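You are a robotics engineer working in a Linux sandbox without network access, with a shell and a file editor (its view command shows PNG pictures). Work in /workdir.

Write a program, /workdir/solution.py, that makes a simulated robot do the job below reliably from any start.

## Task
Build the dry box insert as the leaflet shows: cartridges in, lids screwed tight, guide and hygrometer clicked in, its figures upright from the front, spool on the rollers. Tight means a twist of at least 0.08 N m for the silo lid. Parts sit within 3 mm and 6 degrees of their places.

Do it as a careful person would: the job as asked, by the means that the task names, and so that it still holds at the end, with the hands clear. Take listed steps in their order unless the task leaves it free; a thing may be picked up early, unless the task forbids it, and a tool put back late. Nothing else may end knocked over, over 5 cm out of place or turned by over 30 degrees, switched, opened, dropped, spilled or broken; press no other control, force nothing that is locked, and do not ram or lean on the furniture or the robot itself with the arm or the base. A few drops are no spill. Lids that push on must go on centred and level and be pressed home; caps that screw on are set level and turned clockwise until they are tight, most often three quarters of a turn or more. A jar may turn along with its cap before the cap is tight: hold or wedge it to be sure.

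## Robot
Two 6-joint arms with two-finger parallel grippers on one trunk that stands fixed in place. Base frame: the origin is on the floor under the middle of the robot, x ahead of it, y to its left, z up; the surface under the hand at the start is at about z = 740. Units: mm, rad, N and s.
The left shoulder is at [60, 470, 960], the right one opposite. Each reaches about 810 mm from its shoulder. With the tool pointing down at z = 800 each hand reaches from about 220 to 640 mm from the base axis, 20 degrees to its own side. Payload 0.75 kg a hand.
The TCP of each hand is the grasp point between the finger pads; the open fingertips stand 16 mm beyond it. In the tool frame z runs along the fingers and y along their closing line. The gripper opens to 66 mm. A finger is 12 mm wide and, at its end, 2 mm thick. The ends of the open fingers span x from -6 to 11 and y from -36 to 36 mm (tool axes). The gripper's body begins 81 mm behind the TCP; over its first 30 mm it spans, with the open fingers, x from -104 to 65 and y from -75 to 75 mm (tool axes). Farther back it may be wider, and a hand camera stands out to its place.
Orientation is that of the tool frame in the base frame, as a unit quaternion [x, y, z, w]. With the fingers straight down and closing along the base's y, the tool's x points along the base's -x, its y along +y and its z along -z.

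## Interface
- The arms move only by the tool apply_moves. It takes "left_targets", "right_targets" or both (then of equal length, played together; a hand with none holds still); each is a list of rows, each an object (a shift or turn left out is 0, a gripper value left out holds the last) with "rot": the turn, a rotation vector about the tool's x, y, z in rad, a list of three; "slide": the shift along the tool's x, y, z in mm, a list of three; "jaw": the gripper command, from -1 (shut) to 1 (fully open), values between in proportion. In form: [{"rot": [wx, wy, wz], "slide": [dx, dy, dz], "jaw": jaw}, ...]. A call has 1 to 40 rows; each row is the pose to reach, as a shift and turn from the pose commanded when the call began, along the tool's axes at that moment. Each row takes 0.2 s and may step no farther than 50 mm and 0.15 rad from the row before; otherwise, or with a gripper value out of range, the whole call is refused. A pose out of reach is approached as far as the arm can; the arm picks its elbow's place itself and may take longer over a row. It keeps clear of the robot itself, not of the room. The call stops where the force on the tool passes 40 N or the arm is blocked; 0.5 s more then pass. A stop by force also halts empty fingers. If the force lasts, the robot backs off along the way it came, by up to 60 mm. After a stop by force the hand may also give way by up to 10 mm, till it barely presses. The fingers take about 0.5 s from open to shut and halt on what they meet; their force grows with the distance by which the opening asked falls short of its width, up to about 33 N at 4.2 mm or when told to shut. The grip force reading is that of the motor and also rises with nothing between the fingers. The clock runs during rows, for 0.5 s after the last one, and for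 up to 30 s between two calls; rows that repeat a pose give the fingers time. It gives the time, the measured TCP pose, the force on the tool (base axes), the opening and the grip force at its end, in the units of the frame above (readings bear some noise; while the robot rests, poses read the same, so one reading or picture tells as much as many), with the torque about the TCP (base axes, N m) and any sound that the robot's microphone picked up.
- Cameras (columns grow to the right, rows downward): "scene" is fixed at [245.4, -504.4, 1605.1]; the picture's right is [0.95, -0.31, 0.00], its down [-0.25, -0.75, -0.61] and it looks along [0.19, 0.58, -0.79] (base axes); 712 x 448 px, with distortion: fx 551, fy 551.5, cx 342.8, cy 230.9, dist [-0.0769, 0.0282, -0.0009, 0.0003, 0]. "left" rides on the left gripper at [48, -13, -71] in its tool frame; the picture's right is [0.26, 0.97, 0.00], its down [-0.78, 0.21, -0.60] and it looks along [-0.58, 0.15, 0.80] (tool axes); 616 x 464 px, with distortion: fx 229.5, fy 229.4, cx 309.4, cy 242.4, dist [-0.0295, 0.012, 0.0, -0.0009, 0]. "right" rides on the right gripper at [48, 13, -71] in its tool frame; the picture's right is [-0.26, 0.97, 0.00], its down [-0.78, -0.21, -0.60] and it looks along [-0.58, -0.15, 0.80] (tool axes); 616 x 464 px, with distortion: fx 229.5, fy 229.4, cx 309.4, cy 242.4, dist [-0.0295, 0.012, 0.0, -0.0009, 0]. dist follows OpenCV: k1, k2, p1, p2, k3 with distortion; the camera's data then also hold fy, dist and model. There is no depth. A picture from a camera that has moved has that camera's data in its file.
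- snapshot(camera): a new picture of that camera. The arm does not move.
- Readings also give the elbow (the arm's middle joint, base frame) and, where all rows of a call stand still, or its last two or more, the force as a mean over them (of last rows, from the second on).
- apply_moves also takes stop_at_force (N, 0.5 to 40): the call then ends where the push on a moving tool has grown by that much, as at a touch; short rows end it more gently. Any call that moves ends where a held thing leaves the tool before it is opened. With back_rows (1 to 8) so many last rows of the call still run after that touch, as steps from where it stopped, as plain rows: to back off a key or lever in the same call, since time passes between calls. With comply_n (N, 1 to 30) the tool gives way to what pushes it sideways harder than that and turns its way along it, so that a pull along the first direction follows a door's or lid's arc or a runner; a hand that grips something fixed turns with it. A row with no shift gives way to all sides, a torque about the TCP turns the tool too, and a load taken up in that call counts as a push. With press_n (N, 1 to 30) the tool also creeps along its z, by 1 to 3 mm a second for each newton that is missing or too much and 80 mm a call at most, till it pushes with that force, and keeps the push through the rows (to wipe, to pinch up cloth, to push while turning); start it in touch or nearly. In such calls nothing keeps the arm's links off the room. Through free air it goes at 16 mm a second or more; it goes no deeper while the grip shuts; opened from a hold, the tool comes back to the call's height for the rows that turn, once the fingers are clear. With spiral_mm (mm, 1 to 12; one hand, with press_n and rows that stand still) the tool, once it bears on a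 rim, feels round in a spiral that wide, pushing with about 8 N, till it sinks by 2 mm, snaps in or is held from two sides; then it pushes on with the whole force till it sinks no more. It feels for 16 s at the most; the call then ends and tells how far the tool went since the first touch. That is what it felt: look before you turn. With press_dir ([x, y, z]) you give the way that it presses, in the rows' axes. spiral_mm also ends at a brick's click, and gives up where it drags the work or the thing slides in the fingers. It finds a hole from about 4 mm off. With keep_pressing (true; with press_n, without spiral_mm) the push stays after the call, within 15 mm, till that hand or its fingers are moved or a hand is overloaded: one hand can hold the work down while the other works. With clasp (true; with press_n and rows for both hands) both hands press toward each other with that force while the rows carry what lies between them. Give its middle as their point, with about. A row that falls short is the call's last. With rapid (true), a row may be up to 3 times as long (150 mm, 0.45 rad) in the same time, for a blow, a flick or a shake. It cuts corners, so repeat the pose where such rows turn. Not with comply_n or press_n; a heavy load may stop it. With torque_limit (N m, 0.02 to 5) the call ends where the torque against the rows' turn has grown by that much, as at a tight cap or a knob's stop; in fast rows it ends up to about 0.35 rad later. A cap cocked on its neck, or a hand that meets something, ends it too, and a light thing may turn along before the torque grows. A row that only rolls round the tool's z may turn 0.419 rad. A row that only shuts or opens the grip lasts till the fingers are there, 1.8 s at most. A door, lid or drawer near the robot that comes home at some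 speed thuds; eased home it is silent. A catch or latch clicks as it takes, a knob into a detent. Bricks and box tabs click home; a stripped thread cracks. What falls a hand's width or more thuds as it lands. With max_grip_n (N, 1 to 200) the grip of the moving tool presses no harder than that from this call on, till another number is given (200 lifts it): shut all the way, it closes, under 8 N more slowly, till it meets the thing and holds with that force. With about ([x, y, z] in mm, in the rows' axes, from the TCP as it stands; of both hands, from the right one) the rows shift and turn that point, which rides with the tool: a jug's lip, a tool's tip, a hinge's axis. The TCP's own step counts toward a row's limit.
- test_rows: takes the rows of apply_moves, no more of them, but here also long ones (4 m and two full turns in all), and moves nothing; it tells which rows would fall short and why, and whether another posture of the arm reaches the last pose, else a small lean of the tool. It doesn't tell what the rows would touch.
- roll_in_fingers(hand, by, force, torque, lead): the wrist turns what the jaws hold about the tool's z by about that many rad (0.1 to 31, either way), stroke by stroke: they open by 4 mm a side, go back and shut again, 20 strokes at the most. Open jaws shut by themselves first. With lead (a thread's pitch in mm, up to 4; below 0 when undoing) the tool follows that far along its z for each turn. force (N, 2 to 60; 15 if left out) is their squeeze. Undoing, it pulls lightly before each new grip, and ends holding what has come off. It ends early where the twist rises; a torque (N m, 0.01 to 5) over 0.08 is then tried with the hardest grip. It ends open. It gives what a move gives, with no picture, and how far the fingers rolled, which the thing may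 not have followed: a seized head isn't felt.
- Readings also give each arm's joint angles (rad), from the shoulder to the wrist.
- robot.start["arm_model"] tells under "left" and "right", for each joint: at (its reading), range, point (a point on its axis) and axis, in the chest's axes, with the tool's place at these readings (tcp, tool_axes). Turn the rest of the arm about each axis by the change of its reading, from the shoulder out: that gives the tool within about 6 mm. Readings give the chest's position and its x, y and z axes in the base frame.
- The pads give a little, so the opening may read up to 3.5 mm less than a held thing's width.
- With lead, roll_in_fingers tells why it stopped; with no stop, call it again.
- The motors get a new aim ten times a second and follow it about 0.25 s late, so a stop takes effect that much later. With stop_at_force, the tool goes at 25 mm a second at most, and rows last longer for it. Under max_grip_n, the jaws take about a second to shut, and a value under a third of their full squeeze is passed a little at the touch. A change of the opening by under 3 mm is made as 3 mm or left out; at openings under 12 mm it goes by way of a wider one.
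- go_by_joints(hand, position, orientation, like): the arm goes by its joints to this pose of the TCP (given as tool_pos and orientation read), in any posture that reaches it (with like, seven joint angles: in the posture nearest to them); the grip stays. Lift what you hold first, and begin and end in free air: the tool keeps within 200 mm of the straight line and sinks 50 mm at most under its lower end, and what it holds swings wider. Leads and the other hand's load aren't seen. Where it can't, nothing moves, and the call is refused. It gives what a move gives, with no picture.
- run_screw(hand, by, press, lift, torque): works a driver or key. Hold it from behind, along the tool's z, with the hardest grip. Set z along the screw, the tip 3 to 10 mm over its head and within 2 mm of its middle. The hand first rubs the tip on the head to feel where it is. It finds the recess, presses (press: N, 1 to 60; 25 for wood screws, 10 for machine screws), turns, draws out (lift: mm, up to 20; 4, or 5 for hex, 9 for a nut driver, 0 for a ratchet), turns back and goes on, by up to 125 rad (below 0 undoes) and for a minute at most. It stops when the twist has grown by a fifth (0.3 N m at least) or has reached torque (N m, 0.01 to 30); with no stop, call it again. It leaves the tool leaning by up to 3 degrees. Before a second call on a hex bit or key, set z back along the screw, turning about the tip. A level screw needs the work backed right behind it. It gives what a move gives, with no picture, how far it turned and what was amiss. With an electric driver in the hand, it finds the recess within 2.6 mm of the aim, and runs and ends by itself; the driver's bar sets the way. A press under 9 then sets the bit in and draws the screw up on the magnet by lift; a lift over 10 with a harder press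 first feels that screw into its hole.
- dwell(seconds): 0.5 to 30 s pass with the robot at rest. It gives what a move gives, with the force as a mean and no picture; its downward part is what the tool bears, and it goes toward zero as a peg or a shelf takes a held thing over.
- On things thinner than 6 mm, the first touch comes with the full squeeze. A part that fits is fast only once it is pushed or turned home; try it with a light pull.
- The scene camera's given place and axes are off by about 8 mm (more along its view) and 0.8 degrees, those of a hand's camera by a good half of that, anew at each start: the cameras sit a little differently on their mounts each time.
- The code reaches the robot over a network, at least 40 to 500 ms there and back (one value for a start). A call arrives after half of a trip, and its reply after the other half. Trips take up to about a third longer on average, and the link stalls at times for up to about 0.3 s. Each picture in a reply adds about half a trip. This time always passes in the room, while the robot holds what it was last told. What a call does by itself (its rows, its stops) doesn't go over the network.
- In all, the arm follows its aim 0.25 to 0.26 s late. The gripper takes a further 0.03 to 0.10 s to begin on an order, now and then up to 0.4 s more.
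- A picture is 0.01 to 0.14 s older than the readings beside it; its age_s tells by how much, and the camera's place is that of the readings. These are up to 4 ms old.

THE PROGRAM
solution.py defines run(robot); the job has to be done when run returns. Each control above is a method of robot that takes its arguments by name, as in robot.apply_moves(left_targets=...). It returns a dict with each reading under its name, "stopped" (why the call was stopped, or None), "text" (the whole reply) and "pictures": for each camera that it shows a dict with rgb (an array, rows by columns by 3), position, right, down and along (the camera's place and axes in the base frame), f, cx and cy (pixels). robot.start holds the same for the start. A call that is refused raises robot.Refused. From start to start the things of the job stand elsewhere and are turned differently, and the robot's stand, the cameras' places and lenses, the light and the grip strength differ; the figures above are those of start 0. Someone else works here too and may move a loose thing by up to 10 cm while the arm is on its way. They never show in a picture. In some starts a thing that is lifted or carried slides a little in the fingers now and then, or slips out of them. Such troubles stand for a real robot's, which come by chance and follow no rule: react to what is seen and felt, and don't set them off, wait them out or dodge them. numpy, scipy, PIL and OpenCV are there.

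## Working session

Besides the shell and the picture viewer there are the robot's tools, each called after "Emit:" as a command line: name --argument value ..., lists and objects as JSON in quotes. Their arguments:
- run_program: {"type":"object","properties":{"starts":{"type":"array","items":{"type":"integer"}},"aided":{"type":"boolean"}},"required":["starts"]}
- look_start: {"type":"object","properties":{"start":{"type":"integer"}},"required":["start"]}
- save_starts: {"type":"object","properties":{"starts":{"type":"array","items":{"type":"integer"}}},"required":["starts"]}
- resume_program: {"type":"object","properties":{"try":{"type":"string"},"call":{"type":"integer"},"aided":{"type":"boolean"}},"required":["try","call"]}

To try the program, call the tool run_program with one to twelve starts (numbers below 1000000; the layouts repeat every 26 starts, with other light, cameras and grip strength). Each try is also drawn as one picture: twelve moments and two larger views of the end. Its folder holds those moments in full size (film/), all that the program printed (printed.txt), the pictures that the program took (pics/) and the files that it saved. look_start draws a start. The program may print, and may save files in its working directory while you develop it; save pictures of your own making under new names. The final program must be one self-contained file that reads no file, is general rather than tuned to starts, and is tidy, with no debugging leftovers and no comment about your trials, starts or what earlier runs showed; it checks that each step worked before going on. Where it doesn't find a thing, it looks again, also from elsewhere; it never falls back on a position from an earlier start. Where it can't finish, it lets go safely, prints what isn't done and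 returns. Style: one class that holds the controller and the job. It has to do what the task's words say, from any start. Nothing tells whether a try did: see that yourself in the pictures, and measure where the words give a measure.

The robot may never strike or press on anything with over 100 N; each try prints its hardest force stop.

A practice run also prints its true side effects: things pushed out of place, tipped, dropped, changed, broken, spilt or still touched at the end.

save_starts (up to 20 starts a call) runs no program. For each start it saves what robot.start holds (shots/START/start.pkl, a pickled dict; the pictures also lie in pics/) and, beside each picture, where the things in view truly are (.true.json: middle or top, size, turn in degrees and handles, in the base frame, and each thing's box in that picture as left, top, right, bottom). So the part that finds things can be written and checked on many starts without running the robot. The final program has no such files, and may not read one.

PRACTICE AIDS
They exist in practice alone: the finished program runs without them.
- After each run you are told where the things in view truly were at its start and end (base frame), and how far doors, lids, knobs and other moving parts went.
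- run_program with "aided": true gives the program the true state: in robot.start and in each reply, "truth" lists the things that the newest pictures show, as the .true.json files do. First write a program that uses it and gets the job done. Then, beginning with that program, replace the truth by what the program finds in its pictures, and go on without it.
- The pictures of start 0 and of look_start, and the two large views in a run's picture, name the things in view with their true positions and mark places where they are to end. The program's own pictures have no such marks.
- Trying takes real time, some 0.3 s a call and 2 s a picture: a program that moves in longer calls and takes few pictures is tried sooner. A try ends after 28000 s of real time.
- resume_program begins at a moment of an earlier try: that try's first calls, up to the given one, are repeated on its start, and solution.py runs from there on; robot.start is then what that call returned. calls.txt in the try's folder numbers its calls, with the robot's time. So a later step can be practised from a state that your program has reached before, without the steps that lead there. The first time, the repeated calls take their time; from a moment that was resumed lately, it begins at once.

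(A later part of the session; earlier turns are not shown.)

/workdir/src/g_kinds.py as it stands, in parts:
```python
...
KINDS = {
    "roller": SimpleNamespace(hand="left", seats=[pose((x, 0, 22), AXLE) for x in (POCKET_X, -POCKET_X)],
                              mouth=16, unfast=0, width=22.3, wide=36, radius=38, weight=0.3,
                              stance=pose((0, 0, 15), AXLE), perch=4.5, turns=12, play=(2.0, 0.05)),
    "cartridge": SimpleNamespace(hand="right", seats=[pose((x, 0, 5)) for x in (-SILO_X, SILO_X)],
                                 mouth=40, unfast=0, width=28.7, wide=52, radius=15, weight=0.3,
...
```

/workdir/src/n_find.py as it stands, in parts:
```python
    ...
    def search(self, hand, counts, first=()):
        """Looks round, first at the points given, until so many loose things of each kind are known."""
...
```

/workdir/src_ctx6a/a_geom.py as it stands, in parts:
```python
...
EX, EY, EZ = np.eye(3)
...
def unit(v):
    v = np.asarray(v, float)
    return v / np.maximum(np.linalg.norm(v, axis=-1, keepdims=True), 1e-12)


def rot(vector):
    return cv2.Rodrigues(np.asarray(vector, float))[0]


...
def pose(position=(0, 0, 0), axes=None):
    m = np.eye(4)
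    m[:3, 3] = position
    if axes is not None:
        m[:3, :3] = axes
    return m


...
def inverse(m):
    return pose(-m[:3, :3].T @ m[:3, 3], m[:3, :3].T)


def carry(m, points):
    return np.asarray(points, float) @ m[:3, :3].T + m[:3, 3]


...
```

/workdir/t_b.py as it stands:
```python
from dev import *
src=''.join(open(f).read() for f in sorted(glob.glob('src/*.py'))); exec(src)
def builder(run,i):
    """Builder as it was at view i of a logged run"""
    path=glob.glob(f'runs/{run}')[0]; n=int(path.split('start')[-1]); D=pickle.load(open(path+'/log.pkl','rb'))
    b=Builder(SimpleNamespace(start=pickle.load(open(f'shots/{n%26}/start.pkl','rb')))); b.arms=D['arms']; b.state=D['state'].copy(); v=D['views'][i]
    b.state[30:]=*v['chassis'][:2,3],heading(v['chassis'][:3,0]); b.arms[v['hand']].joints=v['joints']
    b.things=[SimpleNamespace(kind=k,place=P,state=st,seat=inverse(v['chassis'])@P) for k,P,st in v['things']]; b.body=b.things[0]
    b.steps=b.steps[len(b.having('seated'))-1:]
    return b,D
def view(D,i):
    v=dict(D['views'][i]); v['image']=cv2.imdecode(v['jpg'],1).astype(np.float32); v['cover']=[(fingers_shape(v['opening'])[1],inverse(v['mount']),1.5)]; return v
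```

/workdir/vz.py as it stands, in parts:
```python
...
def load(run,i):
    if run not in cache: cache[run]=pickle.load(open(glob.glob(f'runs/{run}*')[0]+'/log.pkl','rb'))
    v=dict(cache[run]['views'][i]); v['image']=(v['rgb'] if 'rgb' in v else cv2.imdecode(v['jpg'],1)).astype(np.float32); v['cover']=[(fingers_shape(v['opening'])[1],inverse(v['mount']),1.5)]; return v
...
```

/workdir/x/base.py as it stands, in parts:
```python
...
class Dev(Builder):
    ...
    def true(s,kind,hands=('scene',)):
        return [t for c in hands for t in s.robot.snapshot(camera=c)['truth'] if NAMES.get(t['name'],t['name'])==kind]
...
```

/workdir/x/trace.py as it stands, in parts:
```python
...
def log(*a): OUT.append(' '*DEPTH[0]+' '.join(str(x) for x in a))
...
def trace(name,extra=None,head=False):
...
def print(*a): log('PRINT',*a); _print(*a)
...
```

```bash
cd /workdir; cat > t_bias.py <<'E'
from t_b import *
import re
NM={'hygrometer':'hygrometer','lid':'silo lid','guide':'filament guide','cartridge':'desiccant cartridge'}
rows={k:[] for k in NM}
for path in sorted(sum([glob.glob('runs/'+a+'*') for a in sys.argv[1:]],[])):
    try: tr=open(path+'/trace.txt').read(); D=pickle.load(open(path+'/log.pkl','rb'))
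    except Exception: continue
    for blk in tr.split('\nBUILD ')[1:]:
        kind=blk.split()[0]
        if kind not in NM: continue
        m=re.search(r'see_chassis v(\d+) -> True.*\n lower (\w+) \[(.*?)\] \S+ -> (\w+)\s+\[(.*?)\].*\n( lower .*?-> (\w+)\s+\[(.*?)\])?',blk)
        if not m: continue
        v=D['views'][int(m[1])]; seat=np.array(m[3].split(),float); off=np.array(m[5].split(),float); last=np.array((m[8] or m[5]).split(),float)
        ok=last[2]<KINDS[kind].unfast+(1.7 if kind=='lid' else 3.5)
        tool=v['cam']@inverse(v['mount']); P=tool@v['held'][1]; bel=carry(inverse(v['chassis']),P[:3,3])
        T=[t for t in v['truth'] if t['name']==NM[kind]]; C=[t for t in v['truth'] if t['name']=='insert chassis']
        if not T or not C: continue
        Y=rot(EZ*np.radians(C[0]['yaw'])); Cp=pose(np.r_[C[0]['centre'][:2],740]+Y@[18.5,27,0],Y)
        t=max(T,key=lambda t:t['centre'][2]); tru=carry(inverse(Cp),t['centre']); h={'hygrometer':10,'lid':14,'guide':41,'cartridge':27}[kind]
        belc=carry(inverse(v['chassis']),carry(P,h*EZ))
        out=unit((P[:3,3]-(60,470 if m[2]=='left' else -470,0))*(1,1,0)); B=np.array([out,np.cross(EZ,out),EZ])
        fwd=unit(-tool[:3,0]*(1,1,0)); B2=np.array([fwd,np.cross(EZ,fwd),EZ])
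        hov=B@(v['chassis'][:3,:3]@(bel-seat))
        rows[kind].append([ok,*(B2@v['chassis'][:3,:3]@(tru-belc))[:3],*hov[:2],*(B@off)[:2],np.degrees(np.arccos(-tool[2,2])),t['tilt']])
for k,r in rows.items():
    r=np.array(r,float); print(k,len(r),'ok',int(r[:,0].sum()),' cols: vision err(fwd,left,z) hover off(out,left) end off(out,left) pitch tilt')
    for name,sel in (('ok',r[:,0]>0),('bad',r[:,0]==0)):
        if sel.any(): print('  ',name,'mean',r[sel,1:].mean(0).round(2),'sd',r[sel,1:].std(0).round(2))
r=np.array(rows['hygrometer']); print(r[r[:,0]==0,1:].round(1))
E
python3 t_bias.py 023 024 025 026 027 028
```

```text
hygrometer 51 ok 25  cols: vision err(fwd,left,z) hover off(out,left) end off(out,left) pitch tilt
   ok mean [ 0.47  0.01 -0.68  0.28  0.06  0.43  0.17 18.1   0.56] sd [ 0.55  0.53  0.41  0.7   0.83  0.58  0.42 13.35  0.5 ]
   bad mean [ 0.45 -0.05 -0.7   0.85 -0.45  1.24 -0.15 28.24  0.5 ] sd [0.59 0.4  0.36 0.71 1.03 0.57 0.78 9.55 0.5 ]
lid 100 ok 83  cols: vision err(fwd,left,z) hover off(out,left) end off(out,left) pitch tilt
   ok mean [ 0.45 -0.05 -0.76 -0.13  0.09  0.01 -0.12  0.86  0.72] sd [0.58 0.62 0.47 0.89 0.74 0.91 0.62 0.55 0.57]
   bad mean [ 0.8  -0.09 -1.07 -0.02  0.32  0.05  0.18  1.39  1.18] sd [0.8  0.54 0.7  0.73 0.9  0.87 0.8  1.85 0.86]
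guide 41 ok 22  cols: vision err(fwd,left,z) hover off(out,left) end off(out,left) pitch tilt
   ok mean [ 0.52  0.35 -0.63 -1.03 -0.15 -0.2  -0.19 10.57  0.77] sd [0.54 0.68 0.82 1.36 0.71 0.38 0.32 1.62 0.42]
   bad mean [ 0.4   0.62 -1.13  0.04  0.08  0.81 -0.02 10.96  0.89] sd [0.51 0.76 0.59 1.04 1.08 0.59 0.59 0.36 0.45]
cartridge 100 ok 93  cols: vision err(fwd,left,z) hover off(out,left) end off(out,left) pitch tilt
   ok mean [ 0.57  0.02 -0.96 -0.17 -0.24 -0.13 -0.03  3.21  0.18] sd [0.64 0.65 0.82 0.82 0.74 0.51 0.67 7.05 0.39]
   bad mean [ 0.99  0.24 -1.05  0.62  0.    0.78 -0.39 11.51  0.43] sd [ 0.64  0.63  0.86  0.57  0.42  0.38  0.44 17.51  0.49]
[[-0.1  0.  -0.8  1.  -3.5  0.9 -0.9 39.7  0. ]
 [ 0.7  0.5 -0.2  1.  -1.2  1.4 -0.5 20.1  1. ]
 [ 1.  -0.2 -1.   1.7 -0.4  0.8 -0.4 44.8  0. ]
 [ 1.7  0.3 -0.7  0.1 -1.6  1.   0.4 20.5  1. ]
 [ 0.3  0.9 -1.2  0.3 -0.9  0.2 -0.3 20.3  1. ]
 [-0.6  0.6 -1.   0.6  0.5  1.1  0.5 20.6  1. ]
 [ 0.  -0.2 -0.4  2.5 -0.4  1.7 -0.  30.2  1. ]
 [ 0.3 -0.2 -1.1  0.2 -1.8  1.1 -0.1 44.4  0. ]
 [ 0.3 -0.3 -0.3  1.2 -1.1  1.4 -1.7 30.   1. ]
 [ 0.2 -0.5 -0.6  1.1  0.5  0.2  0.1 20.4  0. ]
 [-0.1 -0.4 -0.4  0.6  1.   1.1  1.  29.6  0. ]
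 [ 0.9  0.3 -1.1  0.8  0.   0.5  0.2 20.4  1. ]
 [-0.2 -0.1 -1.2 -0.  -1.4  1.7 -2.1 29.7  1. ]
 [ 0.9 -0.1 -0.3  1.   0.4  1.4  0.3 29.7  1. ]
 [ 0.6 -0.1 -1.1  1.   1.1  1.3  1.2  0.4  0. ]
 [-0.1 -0.5 -0.9 -0.4 -0.4  1.1 -0.2 29.8  0. ]
 [ 1.   0.3 -0.6  0.7  1.   1.6  0.9 29.9  1. ]
 [ 0.5 -0.2 -0.8  1.1 -0.7  1.5 -0.8 29.3  1. ]
 [ 0.8 -0.6 -0.3  0.4  0.3  1.4  1.  30.   0. ]
 [ 0.5 -0.3 -1.1  2.   0.1  0.9 -0.4 30.3  1. ]
 [ 0.5  0.5 -0.3  1.6 -1.   2.9 -1.1 44.7  0. ]
 [-0.2 -0.2 -0.5  0.   0.7  2.   0.2 39.6  0. ]
 [ 0.9 -0.7 -1.1 -0.3 -0.2  0.7  0.2 20.1  0. ]
 [ 1.7  0.3 -0.6  1.9 -0.8  1.2 -0.6 20.   1. ]
 [-0.5  0.2  0.   1.4 -1.2  2.1 -0.3 29.8  0. ]
 [ 0.3 -0.4 -0.4  0.4 -0.9  0.9 -0.5 30.   0. ]]
```

```bash
cd /workdir; cat t_plan.py; python3 - <<'E'
import json,glob,numpy as np
np.set_printoptions(precision=0,suppress=True,linewidth=200)
S={}
for n in range(26):
    T={}
    for f in glob.glob(f'shots/{n}/pics/*.true.json'):
        for t in json.load(open(f))['things']: T[t['name'],tuple(t['centre'])]=t
    for (k,c),t in T.items(): S.setdefault(k,[]).append([*c[:2],t['yaw']])
for k,v in S.items(): v=np.array(v); print(k,len(v),'min',v.min(0),'max',v.max(0),'mean',v.mean(0),'sd',v.std(0))
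E
```

```text
from t_b import *
from an_lay import layout
exec(open('x/trace.py').read().split('def log(')[0].split('NAMES=')[0]); NAMES={'insert chassis':'chassis','spool roller':'roller','desiccant cartridge':'cartridge','sample spool':'spool','silo lid':'lid','hygrometer':'hygrometer','filament guide':'guide'}
exec('def true_things'+open('x/trace.py').read().split('def true_things')[1].split('def log(')[0])
def fake(n):
    b=Builder(SimpleNamespace(start=pickle.load(open(f'shots/{n}/start.pkl','rb'))))
    for k,P,t in true_things([t for L in layout(n).values() for t in L]):
        if k=='chassis': b.put_chassis(P,1,1)
        else: b.things.append(SimpleNamespace(kind=k,place=P,state='loose'))
    b.holders=[(*t.place[:2,3],48) for t in b.things if t.kind in KINDS and KINDS[t.kind].perch]
    return b
def stand(b):
    out=''
    for _ in range(6):
        way=b.plan_way()
        if len(way)<2: break
        c=b.choose_handle(way)
        if c is None: return out+' NOHANDLE'
        g=min(chassis_gaps(way[:len(c[3])],b.discs()))
        b.put_chassis(c[3][-1],1,1); out+=' |%s%.0f p%.0f %d/%d g%.0f>%d,%d,%d'%(c[0][0],c[1][0,3],np.degrees(np.arccos(-c[1][2,2])),len(c[3]),len(way),g,*b.state[30:32],np.degrees(wrap(b.state[32])))
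    return out
if __name__=='__main__':
  for n in [int(a) for a in sys.argv[1:]] or range(26):
    b=fake(n); t0=time.time(); out='%d'%n+stand(b)
    while b.steps:
        kind,seat=b.steps[0]; h=KINDS[kind].hand
        if b.spare(kind,seat,b.chassis())<0: out+=stand(b)
        b.steps=b.steps[1:]; opts=sorted([(*b.choose_grasp(h,t,b.chassis()@seat),t) for t in b.having('loose',kind)],key=lambda o:o[0])
        if not opts: out+=' %s?'%kind[0]; continue
        c,g,t=opts[0]
        if g is not None: out+=' %s%.0f'%(kind[0],c if kind=='spool' else np.degrees(np.arccos(-g[2,2])))
        else: out+=' %s:%s'%(kind[0],'stage' if b.choose_grasp(h,t)[1] is not None else 'NONE')
        t.state='seated'; t.seat=seat; b.place_seated()
    print(out,'%.0fs'%(time.time()-t0),flush=True)
insert chassis 26 min [ 360. -140. -179.] max [574. 109. 180.] mean [482. -16.   5.] sd [ 64.  59. 119.]
spool roller 52 min [344. 115. -78.] max [579. 392. 142.] mean [446. 235.   8.] sd [55. 69. 38.]
desiccant cartridge 52 min [ 346. -361. -166.] max [620. -23. 170.] mean [ 463. -211.  -61.] sd [66. 72. 73.]
sample spool 26 min [ 575.   77. -123.] max [717. 385. -53.] mean [639. 256. -95.] sd [43. 85. 20.]
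silo lid 52 min [ 454. -436. -166.] max [ 691. -137.  177.] mean [ 568. -262.  -53.] sd [57. 76. 82.]
hygrometer 26 min [ 560. -357. -163.] max [729. -87. 163.] mean [ 667. -218.  -37.] sd [37. 53. 75.]
filament guide 26 min [ 317.  200. -126.] max [538. 444. -50.] mean [437. 310. -84.] sd [60. 65. 22.]
roller rest 25 min [ 345.  156. -126.] max [559. 341. -50.] mean [442. 251. -84.] sd [55. 60. 23.]
spool chock 8 min [ 597.   77. -118.] max [715. 322. -68.] mean [ 632.  197. -100.] sd [40. 95. 16.]
leaflet 1 min [817. 195. -97.] max [817. 195. -97.] mean [817. 195. -97.] sd [0. 0. 0.]
```

```bash
cd /workdir && ls && cp -r src src_ctx7a && wc -l src/*
```

```text
an_col.py
an_e.py
an_edge.py
an_err.py
an_err2.py
an_fric.py
an_g.py
an_k.py
an_lay.py
an_m.py
an_s.py
an_top.py
build.py
chassis.pkl
dev.py
ed.py
err.pkl
kin.py
m_chassis.py
m_finger.py
m_parts.py
m_parts2.py
pics
runs
shots
solution.py
src
src_ctx3
src_ctx5a
src_ctx6a
start0
t_b.py
t_bias.py
t_ch.py
t_data.py
t_e.py
t_f2.py
t_f3.py
t_ff.py
t_find.py
t_g.py
t_g2.py
t_h.py
t_hv.py
t_hy.py
t_ik.py
t_lay.py
t_lean.py
t_lid.py
t_plan.py
t_rest.py
t_rest2.py
t_s.py
t_scr.sh
t_sp.py
t_station.py
t_sw.py
t_view.py
tools_mont.py
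ts.py
v
v_close.py
vc.py
vis0.py
vv.py
vz.py
x
xlib.py
   85 src/a_geom.py
  108 src/b_shape.py
  144 src/c_fit.py
  143 src/d_parts.py
   85 src/e_arm.py
   68 src/f_plan.py
   97 src/g_kinds.py
   76 src/h_paint.py
  224 src/m_control.py
  160 src/n_find.py
   62 src/n_handle.py
  109 src/o_stand.py
  156 src/p_pick.py
  209 src/q_fit.py
   85 src/r_job.py
 1811 total
```

```bash
cd /workdir && cat build.py && cat src/a_geom.py src/b_shape.py src/c_fit.py
```

```text
import sys,glob
s=''.join(open(f).read() for f in sorted(glob.glob('/workdir/src/*.py')))
for f in sys.argv[1:]: s+='\n\n'+open(f).read()
open('/workdir/solution.py','w').write(s); compile(s,'solution.py','exec'); print(len(s.splitlines()),'lines')
from types import SimpleNamespace

import cv2
import numpy as np
from scipy.sparse import coo_matrix
from scipy.sparse.csgraph import dijkstra
from scipy.spatial import ConvexHull
from scipy.spatial.transform import Rotation

EX, EY, EZ = np.eye(3)


# ---------------------------------------------------------------- poses

def unit(v):
    v = np.asarray(v, float)
    return v / np.maximum(np.linalg.norm(v, axis=-1, keepdims=True), 1e-12)


def rot(vector):
    return cv2.Rodrigues(np.asarray(vector, float))[0]


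def rot_vector(matrix):
    return Rotation.from_matrix(matrix).as_rotvec()


def pose(position=(0, 0, 0), axes=None):
    m = np.eye(4)
    m[:3, 3] = position
    if axes is not None:
        m[:3, :3] = axes
    return m


def flat(x, y, z, yaw=0.0):
    return pose((x, y, z), rot(EZ * yaw))


def inverse(m):
    return pose(-m[:3, :3].T @ m[:3, 3], m[:3, :3].T)


def carry(m, points):
    return np.asarray(points, float) @ m[:3, :3].T + m[:3, 3]


def nudge(step):
    """The pose of a small step: a shift (mm) and a rotation vector."""
    return pose(step[:3], rot(step[3:]))


def gap(a, b):
    """The step from pose a to pose b, in a's axes."""
    d = inverse(a) @ b
    return np.r_[d[:3, 3], rot_vector(d[:3, :3])]


def apart(a, b):
    """One figure for how far two poses are apart: about a mm for each mm or degree."""
    return np.linalg.norm(gap(a, b) * (1, 1, 1, 60, 60, 60))


def pivot(point, turn):
    """The pose of a turn, given as a rotation vector, about a point."""
    return pose(point, rot(turn)) @ pose(-np.asarray(point))


def wrap(angle):
    return (angle + np.pi) % (2 * np.pi) - np.pi


def heading(v):
    return float(np.arctan2(v[1], v[0]))


def level(yaw):
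    return np.array([np.cos(yaw), np.sin(yaw), 0.0])


def between(a, b):
    """The smallest rotation that turns direction a into direction b."""
    axis = np.cross(a, b)
    return rot(unit(axis) * np.arctan2(np.linalg.norm(axis), np.dot(a, b)))


# ---------------------------------------------------------------- shapes
# A shape is a dict. Its "edges" are rows of: a point, the normals of the two faces that meet there,
# and two colour weights. The first weight is high on the part where the edge is an outline, the
# second is high on the first face where both faces show. "tubes" and "blocks" are its solids.

NONE = np.zeros(3)
LIGHT = np.ones(3) / 3
BLUISH = np.array([-0.7, 0.0, 0.7])
GREY = np.array([-0.6, 0.0, 1.0])
PALE = np.array([0.0, 0.0, 1.0])
ORANGE = np.array([1.0, -1.0, -0.1])
BLUE = np.array([-0.8, -0.2, 1.0])
PURPLE = np.array([0.4, -1.0, 0.6])
GREEN = np.array([-1.0, 1.1, -0.1])


def edge_rows(points, first, second, outline, crease):
    points = np.asarray(points, float)
    return np.hstack([np.broadcast_to(np.asarray(v, float), points.shape)
                      for v in (points, first, second, outline, crease)])


def line(a, b, count, first, second, outline=NONE, crease=NONE):
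    along = (np.arange(count)[:, None] + 0.5) / count
    return edge_rows(np.add(a, along * np.subtract(b, a)), first, second, outline, crease)


def arc(centre, radius, count, up=1, out=1, outline=NONE, crease=NONE, span=(0, 360)):
    angle = np.radians(span[0] + (span[1] - span[0]) * (np.arange(count) + 0.5) / count)
    radial = np.c_[np.cos(angle), np.sin(angle), np.zeros(count)]
    return edge_rows(np.add(centre, radius * radial), EZ * up, radial * out, outline, crease)


def oblong(x0, x1, y0, y1, z, counts, out=1, outline=NONE, crease=NONE):
    sides = (((x0, y0), (x1, y0), -EY), ((x1, y0), (x1, y1), EX),
             ((x1, y1), (x0, y1), EY), ((x0, y1), (x0, y0), -EX))
    return np.vstack([line((*a, z), (*b, z), counts[k % 2], EZ, normal * out, outline, crease)
                      for k, (a, b, normal) in enumerate(sides)])


def turned(rows, place):
    axes = place[:3, :3].T
    return np.hstack([carry(place, rows[:, :3]), rows[:, 3:6] @ axes, rows[:, 6:9] @ axes, rows[:, 9:]])


def block(xs, ys, zs):
    return np.array([(x, y, z) for x in xs for y in ys for z in zs], float)


def shape(edges, tubes=(), blocks=(), sides=()):
    """tubes: (x, y, bore radius, radius, bottom, top), along z; blocks: corners of convex solids;
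    sides: (x, y, radius, bottom, top, count, weight) of cylinders whose outline is to be used."""
    hulls = [np.unique(ConvexHull(b).equations.round(6), axis=0) for b in blocks]
    most = max([len(h) for h in hulls], default=1)
    planes = np.array([np.resize(h, (most, 4)) for h in hulls]).reshape(-1, most, 4)
    return {"edges": np.vstack(edges), "tubes": np.array(tubes, float).reshape(-1, 6),
            "blocks": list(blocks), "planes": planes, "sides": sides}


def edges_from(form, eye):
    """The shape's edge rows, with the outlines of its cylinders as seen from the eye."""
    rows = [form["edges"]]
    for x, y, radius, z0, z1, count, weight in form["sides"]:
        to_eye = eye[:2] - (x, y)
        spread = np.arccos(min(radius / max(np.linalg.norm(to_eye), 1e-6), 1.0))
        for side in (-1, 1):
            out = level(heading(to_eye) + side * spread)
            foot = np.array([x, y, 0.0]) + radius * out
            facing = side * np.cross(out, EZ)
            rows.append(line(foot + z0 * EZ, foot + z1 * EZ, count, facing, out, weight, weight))
    return np.vstack(rows)


def distance_to(form, points):
    """How far each point is, at least, from the shape's solids."""
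    gaps = [np.full(len(points), np.inf)]
    if len(form["planes"]):
        gaps.append((np.einsum("nk,bpk->nbp", points, form["planes"][..., :3]) + form["planes"][..., 3]).max(2).min(1))
    for x, y, _, radius, z0, z1 in form["tubes"]:
        gaps.append(np.max([np.hypot(*(points[:, :2] - (x, y)).T) - radius, z0 - points[:, 2], points[:, 2] - z1], 0))
    return np.min(gaps, 0)


def hidden(form, eye, points, swell=-0.3):
    """Which points lie behind the shape's solids (grown by swell), seen from the eye."""
    way = points - eye
    out = np.zeros(len(points), bool)
    with np.errstate(divide="ignore", invalid="ignore"):
        if len(form["planes"]):
            normals = form["planes"][..., :3]
            start = normals @ eye + form["planes"][..., 3] - swell
            rate = np.einsum("nk,bpk->nbp", way, normals)
            at = -start / np.where(np.abs(rate) < 1e-9, 1e-9, rate)
            enter = np.where(rate < -1e-9, at, 0).max(2)
            leave = np.where(rate < -1e-9, 1, at).min(2)
            out |= (np.maximum(enter, 0) < np.minimum(leave, 1)).any(1)
        for x, y, bore, radius, z0, z1 in form["tubes"]:
            ends = (np.array([[z0 - swell], [z1 + swell]]) - eye[2]) / way[:, 2]
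            off = eye[:2] - (x, y)
            a, b = (way[:, :2] ** 2).sum(1), way[:, :2] @ off
            root = np.sqrt(b * b - a * (off @ off - (radius + swell) ** 2))
            enter = np.maximum(np.maximum(ends.min(0), 0), (-b - root) / a)
            leave = np.minimum(np.minimum(ends.max(0), 1), (-b + root) / a)
            widest = np.maximum(*[a * t * t + 2 * b * t + off @ off for t in (enter, leave)])
            out |= (enter < leave) & (widest > max(bore - swell, 0) ** 2 * (bore > 0))
    return out


# ---------------------------------------------------------------- pictures

def project(view, points):
    """Pixels of points given in the camera's axes."""
    z = np.maximum(points[..., 2], 1e-3)
    x, y = points[..., 0] / z, points[..., 1] / z
    k1, k2, p1, p2, k3 = view["dist"]
    r = np.minimum(x * x + y * y, 3.5)
    gain = 1 + r * (k1 + r * (k2 + r * k3))
    return np.stack([view["f"] * (x * gain + 2 * p1 * x * y + p2 * (r + 2 * x * x)) + view["cx"],
                     view["fy"] * (y * gain + p1 * (r + 2 * y * y) + 2 * p2 * x * y) + view["cy"]], -1)


def sight(view, pixels):
    """Directions, in the camera's axes, in which pixels look."""
    matrix = np.array([[view["f"], 0, view["cx"]], [0, view["fy"], view["cy"]], [0, 0, 1.0]])
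    plain = cv2.undistortPoints(np.asarray(pixels, float).reshape(-1, 1, 2), matrix, view["dist"])
    return np.c_[plain.reshape(-1, 2), np.ones(len(plain))]


def sample(image, pixels):
    grid = pixels.astype(np.float32).reshape(len(pixels), -1, 2)
    values = cv2.remap(image, grid[..., 0], grid[..., 1], cv2.INTER_LINEAR, borderMode=cv2.BORDER_REPLICATE)
    return values.reshape(pixels.shape[:-1] + image.shape[2:])


def make_view(picture):
    axes = np.array([picture["right"], picture["down"], picture["along"]], float).T
    left, _, right = np.linalg.svd(axes)
    view = {key: float(picture[key]) for key in ("f", "fy", "cx", "cy")}
    view.update(dist=np.array(picture["dist"], float), given=pose(picture["position"], left @ right), cover=[],
                image=cv2.GaussianBlur(np.asarray(picture["rgb"], np.float32), (0, 0), 0.6))
    return view


def shown_edges(view, form, place, cover=(), border=3):
    """The edges of a shape at a place (camera's axes) that show: their row numbers, points,
    directions along them and toward their high side, and colour weights."""
    eye = inverse(place)[:3, 3]
    rows = edges_from(form, eye)
    points, first, second = rows[:, :3], rows[:, 3:6], rows[:, 6:9]
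    look = unit(eye - points)
    face1, face2 = (first * look).sum(1), (second * look).sum(1)
    weights = np.where(((face1 > 0) & (face2 > 0))[:, None], rows[:, 12:], rows[:, 9:12])
    high = np.where((face1 > 0)[:, None], -second, -first)
    seen = carry(place, points)
    pixels = project(view, seen)
    size = view["image"].shape[1::-1]
    keep = (np.maximum(face1, face2) > 0.06) & weights.any(1) & (seen[:, 2] > 10)
    keep &= (pixels > border).all(1) & (pixels < np.subtract(size, border + 1)).all(1)
    index = np.flatnonzero(keep)
    index = index[~hidden(form, eye, points[index])]
    for other, other_place, swell in [*view["cover"], *cover]:
        back = inverse(other_place)
        index = index[~hidden(other, back[:3, 3], carry(back, seen[index]), swell)]
    return index, points[index], np.cross(first, second)[index], high[index], weights[index]


def edge_normals(view, place, points, along, high):
    pixels = project(view, carry(place, points))
    tangent = unit(project(view, carry(place, points + 0.1 * along)) - pixels)
    normal = np.c_[-tangent[:, 1], tangent[:, 0]]
    side = ((project(view, carry(place, points + 0.1 * high)) - pixels) * normal).sum(1)
    return pixels, normal * np.where(side < 0, -1, 1)[:, None]


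def seek_edges(view, pixels, normal, weights, reach):
    """For each edge point, the offset along its normal of the likeliest step in colour, and its height."""
    offsets = np.arange(-reach - 1.5, reach + 1.6, 0.5)
    tangent = np.c_[-normal[:, 1], normal[:, 0]]
    grid = (pixels[:, None, None] + offsets[:, None, None] * normal[:, None, None]
            + np.array([-1.0, 0.0, 1.0])[:, None] * tangent[:, None, None])
    profile = np.einsum("nosc,nc->no", sample(view["image"], grid), weights) / 3
    slope = (profile[:, 4:] + profile[:, 3:-1] - profile[:, 1:-3] - profile[:, :-4]) / 3
    offsets = offsets[2:-2]
    middle = slope[:, 1:-1]
    peaks = np.where((middle >= slope[:, :-2]) & (middle > slope[:, 2:]), np.maximum(middle, 0), 0)
    best = (np.sqrt(peaks) * np.exp(-0.5 * (offsets[1:-1] / reach) ** 2)).argmax(1)
    row = np.arange(len(best))
    before, top, after = slope[row, best], slope[row, best + 1], slope[row, best + 2]
    shift = np.clip(0.5 * (before - after) / np.minimum(before - 2 * top + after, -1e-6), -1, 1)
    return offsets[best + 1] + 0.5 * shift, peaks[row, best]


def pixel_rates(view, place, points, normal):
    """How far each edge point moves along its normal for a small step of the shape, in its own axes."""
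    seen = carry(place, points)
    slant = np.c_[normal, -(normal * seen[:, :2]).sum(1) / seen[:, 2]] * (view["f"] / seen[:, 2:])
    slant = slant @ place[:3, :3]
    return np.c_[slant, np.cross(points, slant)]


def fit_shape(view, form, start, doubt, cover=(), reaches=(8, 6, 4, 3, 2, 2), prior=None):
    """Draws a shape onto the picture's edges. doubt holds the deviations (mm, rad; in the shape's axes)
    of the prior place, or their covariance. Gives a dict: place, the share and count of the shown
    edge points that were met, and the information that they hold on a step of the shape."""
    doubt = np.asarray(doubt, float)
    stiffness = np.linalg.inv(doubt) if doubt.ndim == 2 else np.diag(1 / doubt ** 2)
    prior = start if prior is None else prior
    place = start
    for reach in reaches:
        _, points, along, high, weights = shown_edges(view, form, place, cover)
        if len(points) < 8:
            return {"place": start, "share": 0.0, "count": 0, "shown": len(points), "info": np.zeros((6, 6))}
        pixels, normal = edge_normals(view, place, points, along, high)
        offset, height = seek_edges(view, pixels, normal, weights, reach)
        found = pixels + offset[:, None] * normal
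        trust = np.clip((height - 1.0) / 5.0, 0, 1)
        for scale in (0.5 * reach, 0.3 * reach, 0.2 * reach):
            miss = ((found - project(view, carry(place, points))) * normal).sum(1)
            weight = trust / (1 + (miss / max(scale, 0.6)) ** 2) ** 2
            rates = pixel_rates(view, place, points, normal)
            info = rates.T @ (rates * weight[:, None])
            place = place @ nudge(np.linalg.solve(info + stiffness,
                                                  rates.T @ (weight * miss) + stiffness @ gap(place, prior)))
    met = (np.abs(miss) < 1.0) & (height > 2.0)
    return {"place": place, "share": float(met.mean()), "count": int(met.sum()), "shown": len(met), "info": info}


def slide_shape(view, form, place, reach, cover=()):
    """Coarse search: turns the place about the camera to where, within reach pixels, the edges agree best."""
    _, points, along, high, weights = shown_edges(view, form, place, cover)
    if len(points) < 8:
        return place, 0.0
    pick = slice(None, None, max(1, len(points) // 200))
    pixels, normal = edge_normals(view, place, points[pick], along[pick], high[pick])
    if "soft" not in view:
        view["soft"] = cv2.GaussianBlur(view["image"], (0, 0), 1.2)
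    steps = np.arange(-reach, reach + 1, 2.0)
    shifts = np.stack(np.meshgrid(steps, steps), -1).reshape(-1, 2)
    at = pixels[:, None] + shifts
    rise = sample(view["soft"], at + 1.5 * normal[:, None]) - sample(view["soft"], at - 1.5 * normal[:, None])
    score = np.tanh(np.einsum("nsc,nc->ns", rise, weights[pick]) / 15).mean(0)
    best = (score - 0.03 * (shifts ** 2).sum(1) / reach ** 2).argmax()
    a, b = unit(sight(view, [pixels.mean(0), pixels.mean(0) + shifts[best]]))
    return pose(axes=between(a, b)) @ place, float(score[best])



def share_shown(view, form, place, cover=()):
    """How much of a shape's edges is neither covered nor beyond the picture's border."""
    whole = len(shown_edges(dict(view, cover=[]), form, place, border=-1e6)[0])
    return len(shown_edges(view, form, place, cover)[0]) / max(whole, 1)
```

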